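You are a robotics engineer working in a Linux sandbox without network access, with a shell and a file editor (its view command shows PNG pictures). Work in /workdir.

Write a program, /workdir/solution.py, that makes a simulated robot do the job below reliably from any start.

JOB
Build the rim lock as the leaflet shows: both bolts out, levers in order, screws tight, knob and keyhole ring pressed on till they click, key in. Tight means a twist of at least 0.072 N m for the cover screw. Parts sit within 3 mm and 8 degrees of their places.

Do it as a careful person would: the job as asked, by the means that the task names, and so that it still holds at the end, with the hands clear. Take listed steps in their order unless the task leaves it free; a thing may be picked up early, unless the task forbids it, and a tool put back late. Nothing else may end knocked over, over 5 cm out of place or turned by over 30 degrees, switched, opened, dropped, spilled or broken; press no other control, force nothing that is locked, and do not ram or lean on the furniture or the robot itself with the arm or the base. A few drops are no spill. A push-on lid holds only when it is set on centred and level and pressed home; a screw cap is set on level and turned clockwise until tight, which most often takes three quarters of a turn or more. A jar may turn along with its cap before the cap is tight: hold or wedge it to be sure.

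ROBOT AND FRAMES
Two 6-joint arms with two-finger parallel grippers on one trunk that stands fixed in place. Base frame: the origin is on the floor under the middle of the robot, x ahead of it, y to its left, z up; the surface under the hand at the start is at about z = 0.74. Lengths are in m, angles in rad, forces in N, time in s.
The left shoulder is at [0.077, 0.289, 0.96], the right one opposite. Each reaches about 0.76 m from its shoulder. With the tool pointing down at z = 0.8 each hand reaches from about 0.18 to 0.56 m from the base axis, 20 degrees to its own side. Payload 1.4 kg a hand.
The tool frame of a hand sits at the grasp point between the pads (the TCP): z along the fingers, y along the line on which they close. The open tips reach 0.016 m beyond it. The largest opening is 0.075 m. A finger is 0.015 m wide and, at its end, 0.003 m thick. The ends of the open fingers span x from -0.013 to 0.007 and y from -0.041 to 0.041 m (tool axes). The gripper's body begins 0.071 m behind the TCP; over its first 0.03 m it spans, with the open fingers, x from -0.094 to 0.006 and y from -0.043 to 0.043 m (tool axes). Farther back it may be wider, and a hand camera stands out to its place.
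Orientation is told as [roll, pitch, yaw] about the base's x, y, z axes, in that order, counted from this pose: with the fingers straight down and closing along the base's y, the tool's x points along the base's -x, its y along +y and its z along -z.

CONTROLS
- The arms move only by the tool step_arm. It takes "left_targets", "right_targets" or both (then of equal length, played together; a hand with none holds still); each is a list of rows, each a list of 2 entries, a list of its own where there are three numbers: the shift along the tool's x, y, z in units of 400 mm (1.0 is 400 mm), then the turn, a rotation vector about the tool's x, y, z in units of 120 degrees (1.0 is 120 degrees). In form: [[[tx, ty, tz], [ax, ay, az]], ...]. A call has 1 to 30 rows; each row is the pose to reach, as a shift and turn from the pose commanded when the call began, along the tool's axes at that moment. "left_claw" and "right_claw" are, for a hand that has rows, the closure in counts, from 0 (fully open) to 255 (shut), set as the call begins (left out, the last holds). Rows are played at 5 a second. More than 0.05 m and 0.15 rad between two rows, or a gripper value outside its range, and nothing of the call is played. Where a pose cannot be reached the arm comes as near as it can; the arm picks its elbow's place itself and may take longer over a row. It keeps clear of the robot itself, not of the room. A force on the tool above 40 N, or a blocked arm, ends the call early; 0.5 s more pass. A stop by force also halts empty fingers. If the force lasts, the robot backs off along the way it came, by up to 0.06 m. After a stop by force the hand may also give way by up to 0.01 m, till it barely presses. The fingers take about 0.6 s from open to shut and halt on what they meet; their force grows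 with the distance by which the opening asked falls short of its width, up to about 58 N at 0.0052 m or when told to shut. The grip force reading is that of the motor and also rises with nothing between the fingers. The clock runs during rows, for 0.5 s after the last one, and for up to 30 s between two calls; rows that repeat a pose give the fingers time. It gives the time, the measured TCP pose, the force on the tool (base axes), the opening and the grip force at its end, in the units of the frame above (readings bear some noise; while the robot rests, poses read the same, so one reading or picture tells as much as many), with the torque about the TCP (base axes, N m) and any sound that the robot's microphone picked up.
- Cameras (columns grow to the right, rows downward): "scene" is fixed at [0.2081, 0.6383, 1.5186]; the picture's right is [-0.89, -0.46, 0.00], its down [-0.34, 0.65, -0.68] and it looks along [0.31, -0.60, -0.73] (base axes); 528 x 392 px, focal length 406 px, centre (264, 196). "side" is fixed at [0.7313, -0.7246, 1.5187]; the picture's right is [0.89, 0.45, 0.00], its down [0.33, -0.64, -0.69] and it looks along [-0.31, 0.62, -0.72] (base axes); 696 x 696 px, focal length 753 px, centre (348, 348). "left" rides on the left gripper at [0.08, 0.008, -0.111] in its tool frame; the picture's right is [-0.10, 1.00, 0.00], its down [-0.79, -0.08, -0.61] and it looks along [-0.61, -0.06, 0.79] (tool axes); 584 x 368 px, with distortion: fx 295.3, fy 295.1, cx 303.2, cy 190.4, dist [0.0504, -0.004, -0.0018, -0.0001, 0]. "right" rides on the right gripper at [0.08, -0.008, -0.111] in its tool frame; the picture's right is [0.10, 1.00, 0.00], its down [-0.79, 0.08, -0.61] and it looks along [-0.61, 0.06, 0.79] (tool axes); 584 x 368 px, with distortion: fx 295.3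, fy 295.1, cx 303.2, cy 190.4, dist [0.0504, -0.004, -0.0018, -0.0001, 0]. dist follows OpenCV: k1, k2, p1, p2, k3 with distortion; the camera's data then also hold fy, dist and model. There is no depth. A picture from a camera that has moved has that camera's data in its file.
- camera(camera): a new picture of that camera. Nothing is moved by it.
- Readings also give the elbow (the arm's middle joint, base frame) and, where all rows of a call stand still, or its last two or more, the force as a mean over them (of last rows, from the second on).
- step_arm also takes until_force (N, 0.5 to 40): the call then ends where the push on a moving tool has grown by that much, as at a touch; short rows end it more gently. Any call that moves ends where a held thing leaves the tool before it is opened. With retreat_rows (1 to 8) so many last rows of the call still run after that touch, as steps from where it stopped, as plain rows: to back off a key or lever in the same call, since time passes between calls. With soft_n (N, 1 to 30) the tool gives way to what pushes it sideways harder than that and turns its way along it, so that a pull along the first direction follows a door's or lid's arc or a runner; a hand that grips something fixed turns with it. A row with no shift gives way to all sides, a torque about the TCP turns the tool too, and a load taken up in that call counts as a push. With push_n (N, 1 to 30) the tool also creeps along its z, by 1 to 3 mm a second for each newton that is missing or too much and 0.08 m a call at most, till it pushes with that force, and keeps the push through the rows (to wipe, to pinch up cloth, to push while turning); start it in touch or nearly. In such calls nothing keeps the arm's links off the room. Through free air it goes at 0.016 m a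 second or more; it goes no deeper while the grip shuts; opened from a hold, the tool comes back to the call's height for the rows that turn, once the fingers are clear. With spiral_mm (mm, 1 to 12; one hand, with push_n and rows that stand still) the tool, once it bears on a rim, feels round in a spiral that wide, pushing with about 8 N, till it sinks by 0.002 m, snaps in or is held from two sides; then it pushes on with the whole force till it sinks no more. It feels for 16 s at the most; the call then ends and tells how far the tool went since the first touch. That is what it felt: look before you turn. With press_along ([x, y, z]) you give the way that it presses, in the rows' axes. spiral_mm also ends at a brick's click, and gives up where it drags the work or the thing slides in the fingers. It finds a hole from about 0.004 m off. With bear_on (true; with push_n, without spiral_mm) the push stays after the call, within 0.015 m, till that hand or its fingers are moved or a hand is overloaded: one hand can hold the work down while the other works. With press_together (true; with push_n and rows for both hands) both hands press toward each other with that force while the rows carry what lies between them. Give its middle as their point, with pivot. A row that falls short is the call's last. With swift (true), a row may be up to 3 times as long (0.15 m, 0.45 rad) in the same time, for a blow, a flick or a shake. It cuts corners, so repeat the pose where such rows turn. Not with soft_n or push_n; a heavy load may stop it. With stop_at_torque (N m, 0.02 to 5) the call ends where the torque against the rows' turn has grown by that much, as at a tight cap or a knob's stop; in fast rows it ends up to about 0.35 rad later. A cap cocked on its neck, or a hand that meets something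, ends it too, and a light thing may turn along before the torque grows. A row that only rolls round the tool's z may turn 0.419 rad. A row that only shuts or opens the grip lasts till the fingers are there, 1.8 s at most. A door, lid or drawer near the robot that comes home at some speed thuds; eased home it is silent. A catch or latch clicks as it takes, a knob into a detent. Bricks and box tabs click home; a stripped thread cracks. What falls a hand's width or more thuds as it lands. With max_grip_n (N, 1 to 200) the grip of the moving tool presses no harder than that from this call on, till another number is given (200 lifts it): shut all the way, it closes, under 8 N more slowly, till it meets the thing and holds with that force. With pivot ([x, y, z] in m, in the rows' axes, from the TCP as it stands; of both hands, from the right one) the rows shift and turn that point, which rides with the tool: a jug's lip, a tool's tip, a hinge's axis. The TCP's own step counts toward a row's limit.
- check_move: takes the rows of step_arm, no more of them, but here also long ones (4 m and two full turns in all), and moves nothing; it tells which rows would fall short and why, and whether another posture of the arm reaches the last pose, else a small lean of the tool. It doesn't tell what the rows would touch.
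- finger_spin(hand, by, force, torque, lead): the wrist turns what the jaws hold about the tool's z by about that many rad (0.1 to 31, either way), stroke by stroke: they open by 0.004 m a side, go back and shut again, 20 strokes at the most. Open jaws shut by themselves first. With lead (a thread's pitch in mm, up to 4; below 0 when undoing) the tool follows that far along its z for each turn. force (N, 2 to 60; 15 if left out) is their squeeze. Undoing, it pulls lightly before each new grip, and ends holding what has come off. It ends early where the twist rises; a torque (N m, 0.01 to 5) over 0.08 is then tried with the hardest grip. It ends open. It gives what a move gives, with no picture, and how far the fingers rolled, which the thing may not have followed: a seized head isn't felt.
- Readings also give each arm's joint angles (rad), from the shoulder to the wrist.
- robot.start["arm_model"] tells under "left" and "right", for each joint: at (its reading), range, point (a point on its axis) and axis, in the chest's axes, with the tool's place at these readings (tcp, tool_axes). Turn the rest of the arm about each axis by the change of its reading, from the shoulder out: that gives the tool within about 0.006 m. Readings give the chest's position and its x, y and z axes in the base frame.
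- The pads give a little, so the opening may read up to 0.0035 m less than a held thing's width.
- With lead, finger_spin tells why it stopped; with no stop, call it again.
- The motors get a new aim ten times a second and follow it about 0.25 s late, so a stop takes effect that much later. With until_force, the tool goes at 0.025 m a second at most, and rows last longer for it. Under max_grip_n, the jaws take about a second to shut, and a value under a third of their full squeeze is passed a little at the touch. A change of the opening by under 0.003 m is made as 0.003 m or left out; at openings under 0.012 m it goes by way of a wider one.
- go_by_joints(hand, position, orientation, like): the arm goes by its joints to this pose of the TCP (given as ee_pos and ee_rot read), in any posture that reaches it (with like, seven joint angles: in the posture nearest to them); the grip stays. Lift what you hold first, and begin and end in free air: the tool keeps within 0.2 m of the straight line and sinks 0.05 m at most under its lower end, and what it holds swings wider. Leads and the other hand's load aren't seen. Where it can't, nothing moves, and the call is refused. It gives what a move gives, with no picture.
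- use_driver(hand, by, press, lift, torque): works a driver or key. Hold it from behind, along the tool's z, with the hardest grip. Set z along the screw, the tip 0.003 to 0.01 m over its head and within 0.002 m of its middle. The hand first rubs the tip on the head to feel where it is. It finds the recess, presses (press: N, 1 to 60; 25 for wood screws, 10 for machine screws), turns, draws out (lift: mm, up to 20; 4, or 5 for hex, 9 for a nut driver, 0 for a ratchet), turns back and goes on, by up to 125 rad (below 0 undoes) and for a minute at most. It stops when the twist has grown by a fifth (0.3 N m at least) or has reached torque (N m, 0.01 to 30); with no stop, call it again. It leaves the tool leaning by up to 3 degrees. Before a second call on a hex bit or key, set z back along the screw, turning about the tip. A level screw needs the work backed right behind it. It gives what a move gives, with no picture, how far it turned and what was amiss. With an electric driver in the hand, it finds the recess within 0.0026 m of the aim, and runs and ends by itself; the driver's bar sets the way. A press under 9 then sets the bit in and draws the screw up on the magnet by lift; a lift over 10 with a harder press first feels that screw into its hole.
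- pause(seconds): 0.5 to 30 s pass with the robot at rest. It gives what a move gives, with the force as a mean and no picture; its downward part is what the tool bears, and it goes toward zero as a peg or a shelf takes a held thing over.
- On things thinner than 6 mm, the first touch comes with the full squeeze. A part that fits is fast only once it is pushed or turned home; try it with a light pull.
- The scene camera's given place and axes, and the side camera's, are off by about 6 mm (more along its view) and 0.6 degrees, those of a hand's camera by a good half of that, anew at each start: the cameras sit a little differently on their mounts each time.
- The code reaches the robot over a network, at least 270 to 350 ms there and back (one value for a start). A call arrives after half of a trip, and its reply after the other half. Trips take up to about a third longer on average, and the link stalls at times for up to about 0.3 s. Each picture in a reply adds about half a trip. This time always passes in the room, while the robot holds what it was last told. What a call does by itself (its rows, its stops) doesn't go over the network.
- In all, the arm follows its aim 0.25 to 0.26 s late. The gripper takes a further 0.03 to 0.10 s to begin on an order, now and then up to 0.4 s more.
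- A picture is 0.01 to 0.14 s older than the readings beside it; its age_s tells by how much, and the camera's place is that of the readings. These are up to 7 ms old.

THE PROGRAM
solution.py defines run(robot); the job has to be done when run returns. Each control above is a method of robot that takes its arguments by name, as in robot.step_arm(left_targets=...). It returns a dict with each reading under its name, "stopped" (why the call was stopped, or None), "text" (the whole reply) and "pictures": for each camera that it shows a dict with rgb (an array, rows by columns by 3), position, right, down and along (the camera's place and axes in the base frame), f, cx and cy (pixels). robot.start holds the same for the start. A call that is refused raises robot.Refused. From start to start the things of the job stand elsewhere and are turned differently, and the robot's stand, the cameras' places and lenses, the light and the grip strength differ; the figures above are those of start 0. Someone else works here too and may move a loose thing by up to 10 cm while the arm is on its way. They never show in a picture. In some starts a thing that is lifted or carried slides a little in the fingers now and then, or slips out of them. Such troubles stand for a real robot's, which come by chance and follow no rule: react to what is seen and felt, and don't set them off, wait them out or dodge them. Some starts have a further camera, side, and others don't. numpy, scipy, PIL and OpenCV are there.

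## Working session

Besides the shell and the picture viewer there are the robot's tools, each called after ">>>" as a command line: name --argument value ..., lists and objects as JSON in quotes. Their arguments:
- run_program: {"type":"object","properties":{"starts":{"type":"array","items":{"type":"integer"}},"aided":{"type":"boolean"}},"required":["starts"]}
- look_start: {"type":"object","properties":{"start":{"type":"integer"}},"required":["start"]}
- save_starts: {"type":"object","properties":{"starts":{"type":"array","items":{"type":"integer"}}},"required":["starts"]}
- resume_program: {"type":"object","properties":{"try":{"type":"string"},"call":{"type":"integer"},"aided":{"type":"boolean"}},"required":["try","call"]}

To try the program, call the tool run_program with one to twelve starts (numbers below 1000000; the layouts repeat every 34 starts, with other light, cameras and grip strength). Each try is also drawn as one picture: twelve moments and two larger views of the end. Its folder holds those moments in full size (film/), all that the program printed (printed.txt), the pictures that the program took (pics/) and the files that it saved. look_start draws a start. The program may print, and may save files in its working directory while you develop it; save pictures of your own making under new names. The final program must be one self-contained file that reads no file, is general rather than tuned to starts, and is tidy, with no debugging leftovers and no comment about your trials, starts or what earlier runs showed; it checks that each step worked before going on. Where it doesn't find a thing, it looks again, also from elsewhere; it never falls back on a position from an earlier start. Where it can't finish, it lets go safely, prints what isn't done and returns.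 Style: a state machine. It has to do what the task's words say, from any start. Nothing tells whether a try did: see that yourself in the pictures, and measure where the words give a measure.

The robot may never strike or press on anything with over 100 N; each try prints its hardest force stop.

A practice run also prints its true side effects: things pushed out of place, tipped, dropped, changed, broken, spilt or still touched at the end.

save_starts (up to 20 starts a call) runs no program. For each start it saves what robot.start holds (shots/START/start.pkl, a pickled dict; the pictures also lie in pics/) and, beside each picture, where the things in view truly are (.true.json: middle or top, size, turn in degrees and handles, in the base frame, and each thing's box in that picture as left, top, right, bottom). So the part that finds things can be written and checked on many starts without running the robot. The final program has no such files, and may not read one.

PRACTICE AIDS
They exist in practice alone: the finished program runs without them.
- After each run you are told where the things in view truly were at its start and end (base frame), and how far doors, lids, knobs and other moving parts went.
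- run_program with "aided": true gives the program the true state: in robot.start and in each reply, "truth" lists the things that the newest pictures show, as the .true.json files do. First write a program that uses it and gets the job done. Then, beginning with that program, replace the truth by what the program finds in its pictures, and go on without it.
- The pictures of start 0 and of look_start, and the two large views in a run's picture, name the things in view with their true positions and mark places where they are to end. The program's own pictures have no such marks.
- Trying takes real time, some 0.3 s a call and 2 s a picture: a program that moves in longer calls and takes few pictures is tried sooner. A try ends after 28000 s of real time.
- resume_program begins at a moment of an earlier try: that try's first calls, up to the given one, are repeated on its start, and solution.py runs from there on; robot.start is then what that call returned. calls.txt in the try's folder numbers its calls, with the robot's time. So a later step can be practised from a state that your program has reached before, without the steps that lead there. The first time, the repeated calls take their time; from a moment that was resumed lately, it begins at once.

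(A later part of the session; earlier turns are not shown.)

```bash
cd /workdir && cat src/i_bench.py src/h_calib.py src/d_view.py
```

```text
# ---------------------------------------------------------------- what is known of the bench

class Bench:
    """The things on the bench, where they are, and the pictures that tell so."""
    HEADROOM, CLOSE = 22, (200, 230, 270, 340, 420)
    SPOTS = np.array(list(itertools.product(range(210, 820, 20), range(-530, 540, 20), [TABLE])))

    def __init__(self, arms):
        self.arms = arms
        self.case, self.rack, self.stand = fixtures()
        self.parts = [*works(), *trim()]
        self.named = {part.name: part for part in self.parts}
        self.things = [self.case, self.rack, self.stand, *self.parts]
        self.views, self.bench_views, self.lock_views = [], [], []
        self.rounds = 0
        self.clutter = None

    def others(self, *things):
        return [(other.shape, other.where) for other in self.things if other.where is not None and other not in things]

    def over_lock(self, point, margin):
        return all(np.abs(apply(inv(self.case.where), point)[:2]) < np.add((75, 56), margin))

    def match(self, views, part, where):
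        """A match for a part near a pose, by the cue that shows its edges best there."""
        cue = "shade" if self.over_lock(apply(where, part.shape.centre), 5) else part.cue
        return Match(views, part.shape, self.others(part), cue)

    def roof(self, points):
        """The height of whatever stands on the bench beneath or beside each point."""
        heights = self.clutter.roof(points)
        for shape, where in self.others():
            corners = apply(where, np.vstack(shape.corners))
            near = ((points > corners.min(0) - 20) & (points < corners.max(0) + 20))[..., :2].all(-1)
            heights[near] = np.maximum(heights[near], corners[:, 2].max())
        return heights

    def leaflet_gap(self, points):
        return self.clutter.leaflet_gap(points)

    def use(self, arm):
        """Gets the other arm out of the way of this one."""
        for other in self.arms:
            if other is not arm:
                other.park()
        return arm

    def look_at(self, spot, distances=CLOSE):
        """A picture of a spot from the hand that can see it from most nearly above."""
        def awkwardness(arm):
            tools, flaws = arm.vantages(spot, distances)
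            return (flaws + 0.05 * arm.effort(tools)).min(initial=np.inf)
        return self.use(min(self.arms, key=awkwardness)).look_at(spot, distances)

    def look_twice(self, spot, distances=CLOSE):
        """Two pictures of a spot from well apart, or none if it is out of reach."""
        (_, tools), arm = min(((arm.stereo(spot, distances), arm) for arm in self.arms), key=lambda pair: pair[0][0])
        return [self.look_from(arm, tool) for tool in tools]

    def look_from(self, arm, tool):
        self.use(arm).open_wide()
        arm.travel(tool)
        return arm.look()

    # ---- surveying

    def look_round(self):
        """Takes pictures till every spot of the bench has been in plain sight, each time from other places."""
        rng, views, wanted = np.random.default_rng(self.rounds), [], np.ones(len(self.SPOTS))
        self.rounds += 1
        for arm in self.arms:
            self.use(arm).open_wide()
            own = arm.sign * self.SPOTS[:, 1] > 0
            tools = np.concatenate([rng.permutation(arm.vantages(spot, [340])[0])[:12] for spot in rng.choice(self.SPOTS[own], 200)])
            clarities, chosen = clarity(arm.look(), tools @ arm.mount, self.SPOTS), []
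            while (gains := np.minimum(clarities, wanted) @ (own * wanted ** 2)).max() > 1.5:
                chosen.append(gains.argmax())
                wanted = np.maximum(wanted - clarities[chosen[-1]], 0)
            while chosen:
                views.append(self.look_from(arm, tools[chosen.pop(arm.effort(tools[chosen]).argmin())]))
        return views

    def calibrate(self, sightings):
        adjust(self.arms, sightings)
        for view in self.views:
            view.arm.place(view)

    def settle_case(self, sightings):
        """Calibrates on the largest group of sightings of the case that agree."""
        poses = [sighting.view.camera @ sighting.seen for sighting in sightings]
        agree = np.array([[np.linalg.norm((a - b)[:3, 3]) < 50 and angle_between(a, b) < 15 for b in poses] for a in poses])
        best = np.argmax(agree @ [sighting.score for sighting in sightings])
        self.case.where = poses[best]
        self.calibrate(list(itertools.compress(sightings, agree[best])))

    def survey(self):
        """Finds the case, measures the arms against it, and then finds everything else."""
        self.bench_views = self.look_round()
        self.views += self.bench_views
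        for arm in self.arms:
            own = [view for view in self.views if view.arm is arm]
            arm.find_eye([view.picture for view in own])
            for view in own:
                arm.place(view)
        self.views += [self.look_at(place[:3, 3], [380]) for _, place in likely_places(self.case, pose(), self.views, [], 1)]
        sightings = list(filter(None, (first_sighting(self.case, view) for view in self.views)))
        if not sightings:
            raise Setback("the lock case was not found")
        self.settle_case(sightings)
        for arm in self.arms[::-1]:
            for tool in varied_vantages(arm, self.case.middle, 6):
                self.views.append(self.look_from(arm, tool))
                sightings += filter(None, [first_sighting(self.case, self.views[-1])])
        self.settle_case(sightings)
        plain = [part for part in self.parts if part.colour != "steel"]
        things = [self.rack, self.stand, *sorted(plain, key=lambda part: -part.shape.radius)]
        for _ in range(2):
            for thing in things:
                self.locate(thing, self.views)
            self.calibrate([sighting for thing in (self.case, *things) if thing.where is not None
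                            for view in self.views if (sighting := next_sighting(thing, view, self.others(thing)))])
        for part in sorted(set(self.parts) - set(plain), key=lambda part: (-part.shape.radius, part.name)):
            self.locate(part, self.views)
        self.clutter = Clutter(self.views, self.others())
        for arm in self.arms:
            arm.ground = self
        self.lock_views = [self.register(view) for view in self.look_twice(self.case.middle, (230, 260))]
        for view in self.views + self.lock_views:
            view.keep(self.things)

    def locate(self, thing, views):
        """Looks for a thing in some pictures, and tells whether it was found."""
        if thing.shape is SPINDLE and self.stand.where is not None:
            thing.where = shifted(self.stand.where, Z * 4)
            return True
        for rest in thing.rests:
            bottom = TABLE + apply(rest, np.vstack(thing.shape.corners))[:, 2].min()
            known = self.others(thing) if bottom < TABLE + 10 else self.others(thing, self.rack)
            for likelihood, where in search(thing, rest, views, known, 5 if thing.cue == "tint" else 2):
                middle = apply(where, thing.shape.centre)
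                if likelihood > 0.08 and all(np.linalg.norm(middle - d) > 12 for d in thing.dismissed):
                    thing.where, thing.tumbled = where, False
                    return True
        thing.where = None
        return False

    def sight_lock(self, view, *in_front):
        """The case's pose as a close picture has it."""
        cover = self.named["cover"]
        anchor, place = (cover, cover.home) if cover.fitted else (self.case, pose())
        match = Match([view], anchor.shape, [*self.others(anchor), *in_front])
        _, found = track(match, anchor.where, pose(anchor.middle), sigmas((1.5, 1.5, 0.6), (0.3, 0.3, 0.7)),
                         (steps(6, 1), steps(6, 1), [0], [0], [0], steps(2, 1)))
        return found @ inv(place)

    def register(self, view):
        """Corrects a picture's camera so that it shows the case where that is known to be."""
        view.camera = self.case.where @ inv(self.sight_lock(view)) @ view.camera
        return view


class Clutter:
    """Where the table bears something that is none of the known things."""
    HEIGHT, LAYER = 28, 12

    def __init__(self, views, known):
        chart = Chart(views, TABLE + 3, known)
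        x, y = np.moveaxis(chart.cells[..., :2], -1, 0)
        taken = ndimage.binary_opening(chart.of("table") < -0.5, np.ones((4, 4)))
        leaflet = ndimage.binary_opening(taken & (x > LEAFLET_FOOT) & (np.abs(y) < 500), np.ones((12, 50)))
        foot = ndimage.minimum_filter1d(np.where(leaflet, x, np.inf).min(0), 25)
        heights = np.where(leaflet, np.minimum((x - foot) / LEAFLET_SLOPE, LEAFLET_TOP), -1)
        heights[-1] = LEAFLET_TOP
        self.low = chart.low
        self.distances = np.array([ndimage.distance_transform_edt(~solid) * Chart.CELL for solid in (
            taken, *[heights >= level for level in range(0, LEAFLET_TOP + 1, self.LAYER)])], np.float32)

    def _at(self, layers, points):
        cells = np.clip(np.rint((points[..., :2] - self.low) / Chart.CELL), 0, np.array(self.distances.shape[1:]) - 1)
        return self.distances[(layers, *np.moveaxis(cells.astype(int), -1, 0))]

    def gap(self, points):
        return np.maximum(self._at(0, points), points[..., 2] - TABLE - self.HEIGHT)

    def roof(self, points):
        tall = np.where(points[..., 0] > LEAFLET_FOOT + 80, 100, self.HEIGHT + 10)
        return TABLE + np.where(self._at(0, points) < 20, tall, 10)

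    def leaflet_gap(self, points):
        """How far points stay from the leaflet that leans at the back of the bench."""
        up = points[..., 2] - TABLE
        return np.maximum(self._at(1 + up.clip(0, LEAFLET_TOP).astype(int) // self.LAYER, points), up - LEAFLET_TOP)


# ---------------------------------------------------------------- calibration against the things on the bench

class Sighting:
    """A thing's pose relative to the camera, as one picture has it."""
    UNMODELLED = sigmas(0.4, 0.4)

    def __init__(self, match, thing, found):
        self.view, self.thing, self.score = match.views[0], thing, match.score(found)
        self.seen = inv(self.view.camera) @ found
        by_size = np.r_[(apply(found, thing.shape.centre) - self.view.eye) * 0.5 / thing.shape.radius, 0, 0, 0]
        self.weight = np.linalg.inv(2 * match.covariance + np.diag(self.UNMODELLED ** 2) + np.outer(by_size, by_size))

    def miss(self, errors):
        camera = self.view.arm.camera(self.view.reading, errors)
        return twist_between(self.thing.where, camera @ self.seen, self.thing.shape.centre)


def first_sighting(case, view):
    """Sights the case from a camera whose own pose is known only roughly."""
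    fits = []
    for _, place in likely_places(case, pose(), [view], [], 1):
        middle = apply(place, CASE.centre)
        along, distance = unit(middle - view.eye), np.linalg.norm(middle - view.eye)
        across = unit(np.cross(along, view.camera[:3, 1]))
        frame = pose(middle, np.c_[across, np.cross(along, across), along])
        for flip in (0, 180):
            match = Match([view], CASE)
            found = match.search(place @ flat(0, 0, 0, flip), frame, steps(10, 2), steps(10, 2),
                                 steps(0.081, 0.02) * distance, steps(4, 4), steps(4, 4), steps(4, 2))
            found = match.refine(match.refine(found, frame, sigmas(15, 4)), frame, sigmas(15, 4))
            fits.append(Sighting(match, case, found))
    fits.sort(key=lambda fit: -fit.score)
    return fits[0] if fits and fits[0].score > max(0.28, 1.12 * fits[1].score) else None


def next_sighting(thing, view, others):
    """Sights a thing whose place is known to some millimetres."""
    if view.sees(apply(thing.where, thing.shape.some(40)), others).mean() < 0.5:
        return None
    match, frame = Match([view], thing.shape, others, thing.cue), pose(apply(thing.where, thing.shape.centre))
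    found = match.search(thing.where, frame, steps(7, 1), steps(7, 1), steps(4, 2), [0], [0], steps(1, 1))
    sighting = Sighting(match, thing, match.refine(found, frame, sigmas(6, 1.5)))
    return sighting if sighting.score > 0.33 else None


def adjust(arms, sightings):
    """Sets the arms' errors and the things' poses so that all sightings agree."""
    things = list(dict.fromkeys(s.thing for s in sightings))
    doubts = [Arm.ERROR_DOUBT] * len(arms) + [thing.looseness * (10, 10, 1, 1, 1, 1) for thing in things]
    doubt = np.concatenate(doubts)
    slots = dict(zip([*arms, *things], np.split(np.arange(len(doubt)), np.cumsum([len(d) for d in doubts]))))
    state = np.concatenate([*[arm.errors for arm in arms], np.zeros(6 * len(things))])
    for thing in things:
        thing.where = thing.at_rest(thing.where)
    for tolerance in (1e4, 100, 20, 8, 8):
        normal, pull = np.diag(doubt ** -2.0), -state / doubt ** 2
        for s in sightings:
            errors, rows = s.view.arm.errors, np.zeros((6, len(doubt)))
            miss = s.miss(errors)
            rows[:, slots[s.thing]] = -np.eye(6)
            for slot, step in zip(slots[s.view.arm], np.diag(Arm.ERROR_DOUBT / 100)):
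                rows[:, slot] = (s.miss(errors + step) - miss) / step.sum()
            weight = s.weight / (1 + miss @ s.weight @ miss / tolerance)
            normal += rows.T @ weight @ rows
            pull -= rows.T @ weight @ miss
        step = np.linalg.solve(normal, pull)
        state += step
        for arm in arms:
            arm.errors = state[slots[arm]].copy()
        for thing in things:
            thing.where = nudged(thing.where, step[slots[thing]], apply(thing.where, thing.shape.centre))


def varied_vantages(arm, spot, count):
    """Poses that look at a spot from postures as unlike one another as can be, in a short round."""
    tools, slants = map(np.concatenate, zip(*[arm.vantages(spot, [d]) for d in (230, 290, 360, 430)]))
    tools = tools[slants <= max(45, np.median(slants))]
    joints = arm.rough_joints(tools) * (2, 1.5, 1.5, 1, 1.5, 0.6)
    chosen = [np.argmin(arm.effort(tools))]
    while len(chosen) < count:
        chosen.append(np.linalg.norm(joints[:, None] - joints[chosen], axis=2).min(1).argmax())
    return tools[sorted(chosen, key=lambda k: joints[k, 5])]
# ---------------------------------------------------------------- pictures and edge fitting

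def sample(image, uv):
    """Bilinear samples of an image at an array of pixel positions."""
    count = uv[..., 0].size
    grid = np.zeros((count // 1024 + 1, 1024, 2), np.float32)
    grid.reshape(-1, 2)[:count] = uv.reshape(-1, 2)
    values = cv2.remap(image, grid, None, cv2.INTER_LINEAR, borderMode=cv2.BORDER_REPLICATE)
    return values.reshape(-1, *image.shape[2:])[:count].reshape(uv.shape[:-1] + image.shape[2:])


class View:
    """One picture of a hand camera, with the camera's pose and the hand's own shapes in its frame."""
    COLOURS = np.array([[0.3, 0.55, 0.15], [0.6, -0.6, 0.0], [0.4, 0.4, -0.8]], np.float32)

    def __init__(self, picture, camera=None):
        self.picture, self.rgb = picture, picture["rgb"]
        self.focal = np.array([picture["f"], picture["fy"]])
        self.middle = np.array([picture["cx"], picture["cy"]]) - 0.5
        self.distortion = np.array(picture["dist"])
        self.camera = camera
        self.hand = []
        self._slopes = {}
        self.materials = None
        self.scene = {}

    @property
    def eye(self):
        return self.camera[:3, 3]

    def project(self, points):
        """Pixel positions; points out of sight land far outside the picture."""
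        local = (points - self.eye) @ self.camera[:3, :3]
        xy = local[..., :2] / np.maximum(local[..., 2:], 1e-3)
        xy = np.clip(xy, -2, 2)
        x, y = xy[..., 0], xy[..., 1]
        k1, k2, p1, p2 = self.distortion[:4]
        r = x * x + y * y
        skew = np.stack([2 * p1 * x * y + p2 * (r + 2 * x * x), p1 * (r + 2 * y * y) + 2 * p2 * x * y], -1)
        return (xy * (1 + k1 * r + k2 * r * r)[..., None] + skew) * self.focal + self.middle

    def ground(self, height):
        """The point of a level plane that each pixel shows."""
        uv = np.dstack(np.meshgrid(*map(np.arange, self.rgb.shape[1::-1])))
        xy = cv2.undistortPoints(((uv - self.middle) / self.focal).reshape(-1, 1, 2), np.eye(3), self.distortion)
        rays = np.dstack([xy.reshape(uv.shape), np.ones(uv.shape[:2])]) @ self.camera[:3, :3].T
        return self.eye + rays * (height - self.eye[2]) / np.minimum(rays[..., 2:], -0.05)

    def keep(self, things):
        """Makes it a picture to compare later ones with, by noting where the things now are."""
        self.scene = {thing: thing.where for thing in things}
        self._slopes.clear()
        return self

    def shows(self, uv, margin=3):
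        return ((uv > margin) & (uv < np.array(self.rgb.shape[1::-1]) - 1 - margin)).all(-1)

    def tints(self, blur):
        """Log of brightness, of green over red and of blue over green at each pixel."""
        r, g, b = np.moveaxis(np.log(cv2.GaussianBlur(self.rgb.astype(np.float32), (0, 0), blur) + 8), -1, 0)
        return np.dstack([(r + g + b) / 3, g - r, b - g])

    def slopes(self, cue, coarse):
        """Gradients as a tensor per pixel, scaled so that the picture's grain is about 1.

        The cue "shade" takes brightness and colour, "tint" only the table's green, which
        passes over the highlights on steel.
        """
        if (cue, coarse) not in self._slopes:
            if cue == "shade":
                image = cv2.GaussianBlur(self.rgb.astype(np.float32), (0, 0), 0.7) @ self.COLOURS.T
                least = 0.004 * cv2.GaussianBlur(image[..., 0], (0, 0), 4)[..., None] + 0.1
            else:
                image, least = self.tints(0.9)[..., 1:] * np.float32([1, 0]), 0.002
            gx, gy = (cv2.Scharr(image, cv2.CV_32F, *d) / 32 for d in ((1, 0), (0, 1)))
            scale = np.hypot(1.5 * np.median(np.abs(gx[:150:2, ::2]), axis=(0, 1)), least).astype(np.float32) * 1.7
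            gx, gy = gx / scale, gy / scale
            tensor = np.dstack([(gx * gx).sum(2), (gx * gy).sum(2), (gy * gy).sum(2)])
            if coarse:
                tensor = cv2.GaussianBlur(tensor / (1 + (tensor[..., :1] + tensor[..., 2:]) / 30), (0, 0), 1.0)
            self._slopes[cue, coarse] = tensor
        return self._slopes[cue, coarse]

    def contrast(self, uv, normals, cue, coarse=False):
        """Strength of the edge that runs across each normal, less that of one along it."""
        xx, xy, yy = np.moveaxis(sample(self.slopes(cue, coarse), uv), -1, 0)
        u, v = np.moveaxis(normals.astype(np.float32), -1, 0)
        across = np.maximum(xx * (u * u) + xy * (2 * u * v) + yy * (v * v), 0)
        return np.maximum(np.sqrt(across) - np.sqrt(np.maximum(xx + yy - across, 0)), 0)

    def hand_shapes(self):
        return [(shape, self.camera @ where) for shape, where in self.hand]

    def sees(self, points, things=()):
        """Tells which points lie in the picture, hidden neither by the hand nor by the things."""
        seen = self.shows(self.project(points))
        for shape, where in [*self.hand_shapes(), *things]:
            back = inv(where)
            seen[seen] = ~shape.hides(apply(back, points[seen]), apply(back, self.eye))
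        return seen

    def visible_edges(self, shape, where, others=(), most=10000):
        """Points and tangents, in the shape's frame, of its edges that this picture shows."""
        rows = shape.edges(apply(inv(where), self.eye))
        rows = rows[::len(rows) // most + 1]
        probes = apply(where, rows[:, :3] + 0.5 * rows[:, 6:])
        rows = rows[self.sees(probes, [(shape, where), *others]) & (probes[:, 2] > TABLE - 3)]
        return rows[:, :3], rows[:, 3:6]

    def outline(self, points, tangents):
        """Pixel positions, unit normals and lengths in pixels of edge pieces."""
        uv = self.project(points)
        along = self.project(points + tangents) - uv
        return uv, unit(along[..., ::-1] * (1, -1)), np.linalg.norm(along, axis=-1)

    def edge_offsets(self, uv, normals, spread, cue):
        """How far along each normal the picture's nearest edge lies, and how far to trust it."""
        steps = np.arange(-np.ceil(2.5 * spread + 1), np.ceil(2.5 * spread + 1) + 0.1, 0.5)
        across = normals[:, None]
        line, along = uv[:, None] + across * steps[:, None], across[..., ::-1] * (1, -1)
        profile = sum(self.contrast(line + s * along, across, cue) for s in (-1, 0, 1)) / 3
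        before, here, after = profile[:, :-4], profile[:, 2:-2], profile[:, 4:]
        peak = (here >= profile[:, 1:-3]) & (here > profile[:, 3:-1]) & (here > np.maximum(before, after))
        offsets = steps[2:-2] + 0.5 * (after - before) / np.maximum(2 * here - before - after, 1e-6)
        votes = peak * np.sqrt(here) * here ** 2 / (here ** 2 + 6) * np.exp(-0.5 * (offsets / spread) ** 2)
        return (votes * np.where(peak, offsets, 0)).sum(1) / (votes.sum(1) + 1e-9), votes.sum(1) / (votes.sum(1) + 0.7)
```

```bash
cd /workdir && cat src/j_plan.py dev/wrap.py
```

```text
# ---------------------------------------------------------------- choosing hands and grips

RELEASE = 3.5
HAND = hand_points(0)
SPREAD = hand_points(1) - HAND
SIGHT = np.linspace((80, 0, -111), (15, 0, 16), 10)
MARGIN = np.clip(-HAND[:, 2] - 10, 0, 35) / 5


def moved(tools, by):
    tools = tools.copy()
    tools[..., :3, 3] += by
    return tools


def hand_at(tools, openings):
    return apply_each(tools, HAND + SPREAD * np.asarray(openings)[..., None, None])


def spread_out(tools, costs, count):
    """Indices of up to so many cheap grips that differ in their attitudes."""
    costs, chosen = costs.copy(), []
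    while len(chosen) < count and np.isfinite(costs).any():
        chosen.append(costs.argmin())
        likeness = (tools[:, :3, :3] * tools[chosen[-1], :3, :3]).sum((1, 2))
        costs += np.exp((likeness - 3) * 8)
        costs[chosen[-1]] = np.inf
    return np.array(chosen, int)


@dataclass
class Plan:
    """A hand takes a part and puts it home, or sets it down at `stop`, or holds it out there for the other.

    With `drag` it only lays a fingertip on the part and draws it that far.
    """
    cost: float = np.inf
    arm: Arm = None
    grip: Grip = None
    stop: np.ndarray = None
    taker: Arm = None
    taker_grip: Grip = None
    drag: np.ndarray = None


def cheapest(*plans):
    return min(plans, key=lambda plan: plan.cost, default=Plan())


class Planner:
    """Weighs all grips of a part by reach and clearance, for each hand and each way to its home."""
    RELAY, HANDOVER = 3.0, 3.5
    MEETING = np.array([330.0, 0.0, TABLE + 190])

    def __init__(self, bench, part):
        self.bench, self.part, self.others = bench, part, bench.others(part)
        grips = [g for g in part.grips if (part.shape.gap(hand_at(g.tool, g.width + g.slack)) - MARGIN).min() > 0.4]
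        self.grips = [Grip(twin @ g.tool, g.width, g.slack, g.cost, g.final) for twin in part.twins for g in grips]
        self.tools, self.widths, self.slacks, self.own, final = (np.array([getattr(g, key) for g in self.grips])
                                                                 for key in ("tool", "width", "slack", "cost", "final"))
        self.own += part.shunned(self.tools)
        self.home = {}
        for arm in bench.arms:
            costs = np.full(len(final), np.inf)
            costs[final] = self.home_costs(arm, self.tools[final], self.widths[final])
            self.home[arm] = np.tile(costs.reshape(len(part.twins), -1).min(0), len(part.twins))

    # ---- what a pose of the hand costs

    def reach_costs(self, arm, tools, rise):
        leeway = np.minimum(arm.leeway(tools), arm.leeway(moved(tools, rise)))
        return np.where(leeway > 2, 5 / np.maximum(leeway, 1) + 2.5 * (1 + tools[..., 2, 2]), np.inf)

    def costs(self, arm, tools, widths, slacks, rise, most=400):
        """The cost of each pose of the hand, which comes to it from `rise` away."""
        costs = self.reach_costs(arm, tools, rise)
        ok = np.isfinite(costs) & (platform_gap(apply_each(tools, SIGHT)) > 8).all(1)
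        heights = tools[ok, 2, :3] @ HAND.T + tools[ok, 2, :3] @ SPREAD.T * widths[ok, None] + tools[ok, 2, 3:]
        ok[ok] = (heights - MARGIN > TABLE - 0.6).all(1)
        rise = np.broadcast_to(rise, (len(tools), 3))
        for some in np.array_split(np.flatnonzero(ok), ok.sum() // most + 1):
            points = hand_at(tools[some], (widths + slacks)[some])
            free = ((self.bench.leaflet_gap(points) > MARGIN) & (platform_gap(points) > 25)).all(1)
            room = np.min([(gaps(points + share * rise[some, None], self.others) - MARGIN).min(1)
                           for share in (0, 0.2, 0.5)], axis=0)
            cluttered = (self.bench.clutter.gap(points) < MARGIN + 1).mean(1)
            costs[some] += np.where(free & (room > 0), np.maximum(3 - room, 0) ** 2 / 4, np.inf) + 4 * np.sqrt(cluttered)
        return np.where(ok, costs, np.inf)

    def home_costs(self, arm, tools, widths, lift=0.0):
        home = shifted(self.bench.case.where @ self.part.home, Z * (self.part.drop + lift))
        steepness = unit(apply_each(home @ tools, SIGHT[:1])[:, 0] - apply(home, self.part.tip))[:, 2]
        return self.costs(arm, home @ tools, widths, RELEASE, Z * (self.part.entry + 15)) + 2 * (1 - steepness)

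    def pick_costs(self, arm, where, among=slice(None)):
        tools = where @ self.tools[among]
        return self.costs(arm, tools, self.widths[among], self.slacks[among], 30 * way_in(tools)) + self.own[among]

    def down_costs(self, arm, places, tools, widths):
        """What it costs to set the part down in some grips, and by how much it falls as the fingers touch first."""
        falls = np.maximum(TABLE - hand_at(places @ tools, widths)[..., 2].min(1), 0)
        return self.costs(arm, moved(places @ tools, falls[:, None] * Z), widths, 8, 35 * Z) + falls / 3, falls

    # ---- the ways home

    def without_stop(self, picks):
        plans = []
        for arm, costs in picks.items():
            g = np.argmin(costs + self.home[arm])
            plans.append(Plan(costs[g] + self.home[arm][g], arm, self.grips[g]))
        return cheapest(*plans)

    def handovers(self, arm, among):
        """For each of some grips, the best plan that passes the part on to the other hand."""
        taker = next(other for other in self.bench.arms if other is not arm)
        onward = self.home[taker] + self.own
        takes = spread_out(self.tools, onward, 40)
        attitudes = Rotation.random(700, random_state=0).as_matrix()
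        stops = np.array([pose(self.MEETING - r @ self.part.shape.centre, r) for r in attitudes])
        give, take = (self.reach_costs(a, t := stops[:, None] @ self.tools[k], -45 * t[..., :3, 2])
                      + 3 * np.maximum(a.sign * t[..., 1, 2] + 0.4, 0) for a, k in ((arm, among), (taker, takes)))
        plans = []
        for column, g in enumerate(among):
            giver = [(shape, self.tools[g] @ where) for shape, where in hand_shapes(self.widths[g] + RELEASE)]
            room = np.min([(gaps(hand_at(self.tools[takes] @ pose(-Z * back), (self.widths + self.slacks)[takes]), giver)
                            - MARGIN).min(1, initial=99) for back in (0, 15)], axis=0)
            total = give[:, column, None] + take + onward[takes] + np.where(room > 0.5, 3 / np.maximum(room, 0.5), np.inf)
            plans.append(Plan())
            if np.isfinite(total).any():
                stop, t = np.unravel_index(total.argmin(), total.shape)
                plans[-1] = Plan(total.min() + self.HANDOVER, arm, self.grips[g], stops[stop], taker, self.grips[takes[t]])
        return plans

    def with_handover(self, picks):
        plans = []
        for arm, costs in picks.items():
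            among = spread_out(self.tools, costs, 25)
            for g, plan in zip(among, self.handovers(arm, among)):
                plan.cost += costs[g]
                plans.append(plan)
        return cheapest(*plans)

    def free_places(self, rest):
        """Poses on the table, in one attitude, with room all round."""
        rng = np.random.default_rng(len(self.part.failed_grips))
        places = np.array([flat(x, y, TABLE, yaw) @ rest for x, y, yaw in rng.uniform((250, -400, 0), (520, 400, 360), (2500, 3))])
        points = apply_each(places, self.part.shape.some(60))
        room = np.minimum(gaps(points, self.others), self.bench.clutter.gap(points)).min(1)
        return places[(room > min(11, room.max() - 0.1)) & (points[..., 0].min(1) > 225)][:600]

    def with_relay(self, picks, rest, onward):
        """The best plan that sets the part down, in that attitude, where a hand can take it better."""
        places = self.free_places(rest)
        upright = 3 * (1 + (rest @ self.tools)[:, 2, 2])
        firsts = {arm: spread_out(self.tools, costs + upright, 30) for arm, costs in picks.items()}
        seconds = {arm: spread_out(self.tools, costs + self.own + upright, 40) for arm, costs in onward.items()}
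        rough = sum(np.min([(self.reach_costs(arm, places[:, None] @ self.tools[among], 45 * Z) + costs[arm][among])
                            .min(1, initial=np.inf) for arm, among in side.items()], axis=0)
                    for side, costs in ((firsts, picks), (seconds, onward)))
        best = Plan()
        for place in places[np.argsort(rough)[:25]]:
            again = min((self.pick_costs(arm, place, among) + onward[arm][among]).min(initial=np.inf)
                        for arm, among in seconds.items())
            for arm, among in firsts.items():
                costs, falls = self.down_costs(arm, place, self.tools[among], self.widths[among])
                total = picks[arm][among] + costs + again + self.RELAY
                if total.min(initial=np.inf) < best.cost:
                    k = total.argmin()
                    best = Plan(total[k], arm, self.grips[among[k]], shifted(place, falls[k] * Z))
        return best

    def drags(self):
        """The shifts along the bench that have room, and what taking the part costs after each."""
        part = self.part
        points = apply(part.where, part.shape.some(80))
        among = np.flatnonzero((part.where @ self.tools)[:, 2, 2] < -0.5)
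        among = among[::len(among) // 700 + 1]
        for by in (turn(Z, yaw) @ X * length for yaw in range(0, 360, 30) for length in (25, 55, 90)):
            swept = points + np.linspace(by / 6, by, 8)[:, None] + Z
            if gaps(swept, self.others).min() > 0 and self.bench.clutter.gap(swept[-1]).min() > 0 and swept[..., 0].min() > 215:
                cost = min(self.pick_costs(arm, shifted(part.where, by), among).min(initial=np.inf) for arm in self.bench.arms)
                yield by, min(cost, 20 + (part.middle + by)[0] / 50) + np.linalg.norm(by) / 40

    def with_drag(self):
        """The best plan that draws the part, under a fingertip, to where it can be taken."""
        part, plans = self.part, []
        skin = apply(part.where, part.shape.skin)
        crest = skin[skin[:, 2] > skin[:, 2].max() - 1.5]
        turns = Rotation.random(5000, random_state=len(part.failed_grips)).as_matrix()
        drags = sorted(self.drags(), key=lambda drag: drag[1])[:5]
        for arm, opening in itertools.product(self.bench.arms, (0.0, WIDEST)):
            spot = crest[np.argmin(np.linalg.norm(crest - arm.linkage.base, axis=1)
                                   + 2 * np.linalg.norm(crest - part.middle, axis=1))]
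            tips = hand_points(opening)[:20] @ np.swapaxes(turns, 1, 2)
            lowest = np.exp(tips[..., 2:].min(1, keepdims=True) - tips[..., 2:])
            tools = np.array([pose(spot - tip, r) for tip, r in zip((tips * lowest).sum(1) / lowest.sum(1), turns)])
            tools = tools[(turns[:, 2, 2] < -0.3) & (turns[:, 2, 0] < 0.6)]
            widths = np.full(len(tools), opening)
            costs = self.costs(arm, tools, widths, 0, 20 * Z) + opening / 50 + part.shunned(inv(part.where) @ tools)
            among = np.argsort(costs)[:60]
            for by, onward in drags:
                total = costs[among] + sum(self.costs(arm, moved(tools[among], share * by), widths[among], 0, 20 * Z)
                                           for share in (0.5, 1)) / 4
                tool = inv(part.where) @ tools[among[total.argmin()]]
                plans.append(Plan(total.min() + onward, arm, Grip(tool, opening, 0, 0, False), drag=by))
        return cheapest(*plans)

    def for_pressing(self):
        """The hand and grip that take the part most nearly upright in its home."""
        home = self.bench.case.where @ self.part.home
        slants = np.degrees(np.arccos(np.clip(-(home @ self.tools)[:, 2, 2], -1, 1)))
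        return self.without_stop({arm: self.pick_costs(arm, home) + slants for arm in self.bench.arms})

    def best(self):
        part = self.part
        picks = {arm: self.pick_costs(arm, part.where) for arm in self.bench.arms}
        upright = lying(part.shape, part.rests[0][:3, :3])
        plan = self.without_stop(picks)
        if plan.cost > self.RELAY + 1.5:
            plan = cheapest(plan, self.with_relay(picks, upright, self.home))
        if plan.cost > self.HANDOVER + 3:
            plan = cheapest(plan, self.with_handover(picks))
        if not np.isfinite(plan.cost):
            rest = lying(part.shape, part.where[:3, :3])
            onward = {arm: np.full(len(self.grips), np.inf) for arm in self.bench.arms}
            for arm, costs in onward.items():
                among = spread_out(self.tools, self.own + 10 * (1 + (rest @ self.tools)[:, 2, 2]), 25)
                costs[among] = [p.cost for p in self.handovers(arm, among)]
            plan = self.with_relay(picks, rest, onward)
        return plan if np.isfinite(plan.cost) else self.with_drag()

    def face_home(self, hold):
        """Takes the held part as that of its twins which goes home best, and tells whether it can go home at all."""
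        in_hands = hold.in_hand @ self.part.twins
        costs = self.home_costs(hold.arm, np.linalg.inv(in_hands), np.full(len(in_hands), hold.grip.width), 2.0)
        hold.in_hand, hold.seat = in_hands[costs.argmin()], hold.seat @ self.part.twins[costs.argmin()]
        return np.isfinite(costs.min())

    def way_down(self, hold):
        """A place on the table for a part that is in a hand, in its usual attitude if that can be."""
        for attitude in (self.part.rests[0], hold.where):
            places = self.free_places(lying(self.part.shape, attitude[:3, :3]))
            costs, falls = self.down_costs(hold.arm, places, inv(hold.in_hand), np.full(len(places), hold.arm.opening))
            if np.isfinite(costs).any():
                return shifted(places[costs.argmin()], falls[costs.argmin()] * Z)
        raise Setback(f"there is no place to set the {self.part.name} down")


# ================================================================ development wrapper
import zlib, pickle, time, io, os, traceback
VERBOSE = False
class Tap:
    def __init__(s, robot, calls=0): s.r, s.start, s.calls, s.t, s.last = robot, robot.start, calls, 0.0, None
    def __getattr__(s, name):
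        def call(**kw):
            out = getattr(s.r, name)(**kw); s.calls += 1; s.t = out.get('time', s.t); s.last = out
            odd = [l for l in out.get('text', '').split('\n') if l and not l.startswith(('left_', 'right_', 'chest', 'time', 'stops so far', 'left joints allow', 'right joints allow'))]
            if odd and name != 'camera': say('   <%s %s> %s' % (name, {k: v for k, v in kw.items() if 'targets' not in k and k != 'press_along'}, ' | '.join(odd)[:500]), {k: out[k] for k in out if 'sound' in k})
            return out
        return call
_LOG = open('log.txt', 'w'); _EV = open('events.pkl', 'wb'); _TAP = [None]; _JOB = [None]; _N = [0]
def say(*a):
    t = _TAP[0]; print('%4d %6.1f' % (t.calls, t.t), *a, file=_LOG, flush=True)
def f1(v): return '[' + ' '.join('%.1f' % x for x in v) + ']'
def tw(t): return f1(t[:3]) + f1(np.degrees(t[3:]))
def _name(shape): return next((k for k, v in globals().items() if v is shape), None)
def _rec(v): return dict(vid=v.vid, origin=getattr(v, 'origin', None), picture=dict(v.picture, rgb=None), camera=v.camera, side=v.arm.side, opening=v.opening, mount=v.arm.mount, reading=v.reading)
def _vid(v):
    pickle.dump(('view', _rec(v)), _EV); return v.vid
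_look = Arm.look
def look(self):
    v = _look(self); v.vid, v.opening = _TAP[0].calls, self.opening; return v
Arm.look = look
_scene = lambda d: {t.name: w for t, w in d.items()}
_add, _examine, _convincing, _suspects = Hunt.add, Hunt.examine, Hunt.convincing, Hunt.suspects
def add(self, view, before=None):
    pickle.dump(('add', self.part.name, _vid(view), before and _vid(before), before and _scene(before.scene), {t.name: t.where for t in self.bench.things}, _TAP[0].calls), _EV); _EV.flush()
    return _add(self, view, before)
def examine(self, spot):
    say('   EXAMINE', f1(spot)); self.fits = []; r = _examine(self, spot)
    pickle.dump(('examine', self.part.name, [v.vid for v in self.views], spot, self.part.where, self.fits, _TAP[0].calls), _EV); _EV.flush()
    say('   fits', ' '.join('%.2f' % s for s, _ in self.fits), 'views', [v.vid for v in self.views], '->', r, r and (f1(self.part.middle), 'tumbled' * self.part.tumbled, 'up', np.round(self.part.where[2, :3], 2))); return r
_hfit = Hunt.fit
def hfit(self, views, guess):
    r = _hfit(self, views, guess); self.fits.append(r); return r
def convincing(self, score, agreement):
    say('   CONVINCING', self.part.name, 'score %.2f agreement %.2f' % (score, agreement)); return _convincing(self, score, agreement)
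def suspects(self, last):
    r = _suspects(self, last); say('   suspects', *[f1(s[:2]) for s in r[:6]], 'last', f1(last)); return r
Hunt.add, Hunt.examine, Hunt.convincing, Hunt.suspects, Hunt.fit = add, examine, convincing, suspects, hfit
_step = Job.step
def step(self, state):
    def traced():
        try: return state()
        except Exception as e:
            say('SETBACK', state.__name__, self.part and self.part.name, repr(e) if isinstance(e, Setback) else traceback.format_exc()); raise
    traced.__name__ = state.__name__
    return _step(self, traced)
Job.step = step
_press = Arm.press
def press(self):
    t = self.tool; _press(self); say('    pressed', self.clicked, tw(twist_between(t, self.tool, 10 * Z)))
Arm.press = press
_tp = Arm.try_play
def try_play(self, aims, **k):
    r = _tp(self, aims, **k); F = np.array(self.reply[self.side + '_wrist_force'])
    if np.linalg.norm(F) > 12: say('      force', f1(F))
    return r
Arm.try_play = try_play
def _fit(kind, views, shape, others, guess, found, score):
    ids = [_vid(v) for v in views]
    pickle.dump(('fit', kind, ids, _name(shape), [(_name(s), w) for s, w in others], guess, found, score, _TAP[0].calls), _EV); _EV.flush()
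    say('   %s v%s %s score %.2f moved %s' % (kind, ids, _name(shape), score, tw(twist_between(guess, found, shape.centre))))
_track = track
def track(match, guess, *a):
    s, f = _track(match, guess, *a); _fit('track', match.views, match.shape, match.others, guess, f, s); return s, f
_lower = Arm.lower
def lower(self, depth, *a):
    t = self.tool; _lower(self, depth, *a)
    if VERBOSE: say('      lower %.1f' % depth, 'went', f1((self.tool - t)[:3, 3]), 'strain', f1(self.strain(16 * Z)), 'tip above table %.1f' % (hand_at(self.tool, self.opening)[:, 2].min() - TABLE))
Arm.lower = lower
_hop = Arm.hop
def hop(self, landing, *a, **k):
    shift, t = (landing - self.aim)[:3, 3], self.tool; _hop(self, landing, *a, **k); h = _JOB[0].hold; g = getattr(h, 'goal', None)
    if VERBOSE or g is not None: say('      hop', f1(shift), 'went', f1((self.tool - t)[:3, 3]), 'at ' + f1(h.offset(g)) if g is not None else '')
Arm.hop = hop
_land = Arm.land
def land(self, target, *a):
    c = _TAP[0].calls; _land(self, target, *a); say('    landed in', _TAP[0].calls - c, tw(twist_between(target, self.tool, 16 * Z)))
Arm.land = land
_sink, _feel = Hold.sink, Hold.feel_in
def sink(self, goal, *a):
    c, o = _TAP[0].calls, self.offset(goal); r = _sink(self, goal, *a); say('     sink from', f1(o), 'to', f1(self.offset(goal)), 'in', _TAP[0].calls - c, r); return r
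def feel_in(self, goal, *a):
    self.goal = goal; c = _TAP[0].calls; r = _feel(self, goal, *a); say('    FEEL', self.part.name, r, 'calls', _TAP[0].calls - c, tw(twist_between(goal, self.where, self.part.tip))); self.goal = None; return r
Hold.sink, Hold.feel_in = sink, feel_in
_settle = Arm.settle
def settle(self, target, within=1.0, point=(0, 0, 0), *a):
    c = _TAP[0].calls; _settle(self, target, within, point, *a); say('    settled in', _TAP[0].calls - c, tw(twist_between(target, self.tool, point)))
Arm.settle = settle
_travel = Arm.travel
def travel(self, target):
    t = _TAP[0].t; _travel(self, target); say('    travel %s %.1f s' % (self.side, _TAP[0].t - t), tw(twist_between(target, self.tool, (0, 0, 0))), 'droop', f1(self.droop * 1000) if self.droop.any() else '')
Arm.travel = travel
_so = Arm.set_opening
def set_opening(self, width, *a):
    t = self.tool; _so(self, width, *a); say('    opening %s %.1f -> %.1f' % (self.side, width, self.opening), 'tool went', f1((self.tool - t)[:3, 3]))
Arm.set_opening = set_opening
KEEP = ('where', 'tumbled', 'fitted', 'dismissed', 'failed_grips', 'fast')
def snapshot(job, state):
    b = job.bench; things = [b.case, b.rack, b.stand, *b.parts]
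    d = dict(start=dict(_TAP[0].start), state=state.__name__, part=job.part and job.part.name, calls=_TAP[0].calls,
             arms=[{k: v for k, v in vars(a).items() if k not in ('robot', 'linkage', 'reply', 'ground')} for a in b.arms],
             things={t.name: {k: getattr(t, k) for k in KEEP if hasattr(t, k)} for t in things},
             bench={k: v for k, v in vars(b).items() if k in ('rounds',)}, clutter=b.clutter and vars(b.clutter))
    if d['clutter'] and not os.path.exists('clutter.pkl'): pickle.dump({k: v if k == 'low' else np.clip(v, 0, 40).astype(np.int8) for k, v in d['clutter'].items()}, open('clutter.pkl', 'wb'))
    d['clutter'] = bool(d['clutter']); d['job'] = dict(last_seen=job.last_seen, setbacks=job.setbacks)
    d['refs'] = {k: [dict(_rec(v), scene=_scene(v.scene)) for v in getattr(b, k)] for k in ('bench_views', 'lock_views')}
    d['start']['pictures'] = {k: dict(p, rgb=None) for k, p in d['start']['pictures'].items()}
    grip = lambda g: g and vars(g); side = lambda a: a and b.arms.index(a)
    if job.plan: p = job.plan; d['plan'] = (p.cost, side(p.arm), grip(p.grip), p.stop, side(p.taker), grip(p.taker_grip), p.drag)
    if job.hold: h = job.hold; d['hold'] = (side(h.arm), grip(h.grip), {k: v for k, v in vars(h).items() if k not in ('bench', 'arm', 'part', 'grip')})
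    os.makedirs('snap', exist_ok=True); pickle.dump(d, open('snap/%d.pkl' % d['calls'], 'wb'))
def restore(d, tap):
    tap.start, tap.calls = d['start'], d['calls']; job = Job(tap); b = job.bench
    for a, v in zip(b.arms, d['arms']): vars(a).update(v)
    for t in [b.case, b.rack, b.stand, *b.parts]: vars(t).update(d['things'][t.name])
    vars(b).update(d['bench'])
    if d['clutter']: b.clutter = Clutter.__new__(Clutter); vars(b.clutter).update(d['clutter'])
    for a in b.arms:
        if b.clutter: a.ground = b
    vars(job).update(d.get('job', {}))
    for k, recs in d.get('refs', {}).items():
        for r in recs:
            v = View(dict(r['picture'], rgb=cv2.imdecode(r['jpg'], 1)), r['camera']); v.arm = next(a for a in b.arms if a.side == r['side'])
            v.vid, v.origin, v.opening, v.reading, v.shapes = r['vid'], r['origin'], r['opening'], r['reading'], hand_shapes(r['opening'])
            v.hand = [(s, inv(v.arm.mount) @ w) for s, w in v.shapes]; v.scene = {t: r['scene'][t.name] for t in b.things}; getattr(b, k).append(v)
    b.views = list(b.bench_views)
    job.part = d['part'] and b.named[d['part']]
    grip = lambda g: g and Grip(**{'slack': 8.0, **g}); arm = lambda k: None if k is None else b.arms[k]
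    if 'plan' in d: p = d['plan']; job.plan = Plan(p[0], arm(p[1]), grip(p[2]), p[3], arm(p[4]), grip(p[5]), *p[6:])
    if 'hold' in d:
        h = job.hold = Hold.__new__(Hold); h.bench, h.arm, h.part, h.grip = b, arm(d['hold'][0]), job.part, grip(d['hold'][1]); vars(h).update(d['hold'][2])
    return job, getattr(job, d['state'])
def run(robot):
    tap = _TAP[0] = Tap(robot); Tap.Refused = robot.Refused; t0 = time.time()
    if RESUME: job, state = restore(pickle.loads(zlib.decompress(__import__('base64').b85decode(RESUME))), tap)
    else: job = Job(tap); state = job.survey
    _JOB[0] = job
    if START_STATE: state = getattr(job, START_STATE)
    while state:
        snapshot(job, state); name = state.__name__
        if STOP(job, name): break
        say('==', name, job.part and job.part.name, '(real %.0f s, cpu %.0f s)' % (time.time() - t0, time.process_time()))
        try:
            state = job.step(state) if hasattr(job, 'step') else state()
        except Exception as e:
            say(traceback.format_exc()); print('EXC', name, job.part and job.part.name, repr(e)); break
        if name == 'choose' and job.plan and job.plan.arm:
            p = job.plan; tilt = lambda T: '%.0f°' % np.degrees(np.arccos(-T[2, 2]))
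            say('   plan', p.arm.side, 'cost %.1f' % p.cost, 'width', p.grip.width, 'at', f1(job.part.middle), 'tilt', tilt(job.part.where @ p.grip.tool), 'drag ' + f1(p.drag) if p.drag is not None else 'handover' if p.taker else 'relay to ' + f1(p.stop[:3, 3]) if p.stop is not None else 'direct')
    print('calls', tap.calls, 'sim %.0f' % tap.t, 'real %.0f' % (time.time() - t0), 'fitted', sum(p.fitted for p in job.bench.parts))
```

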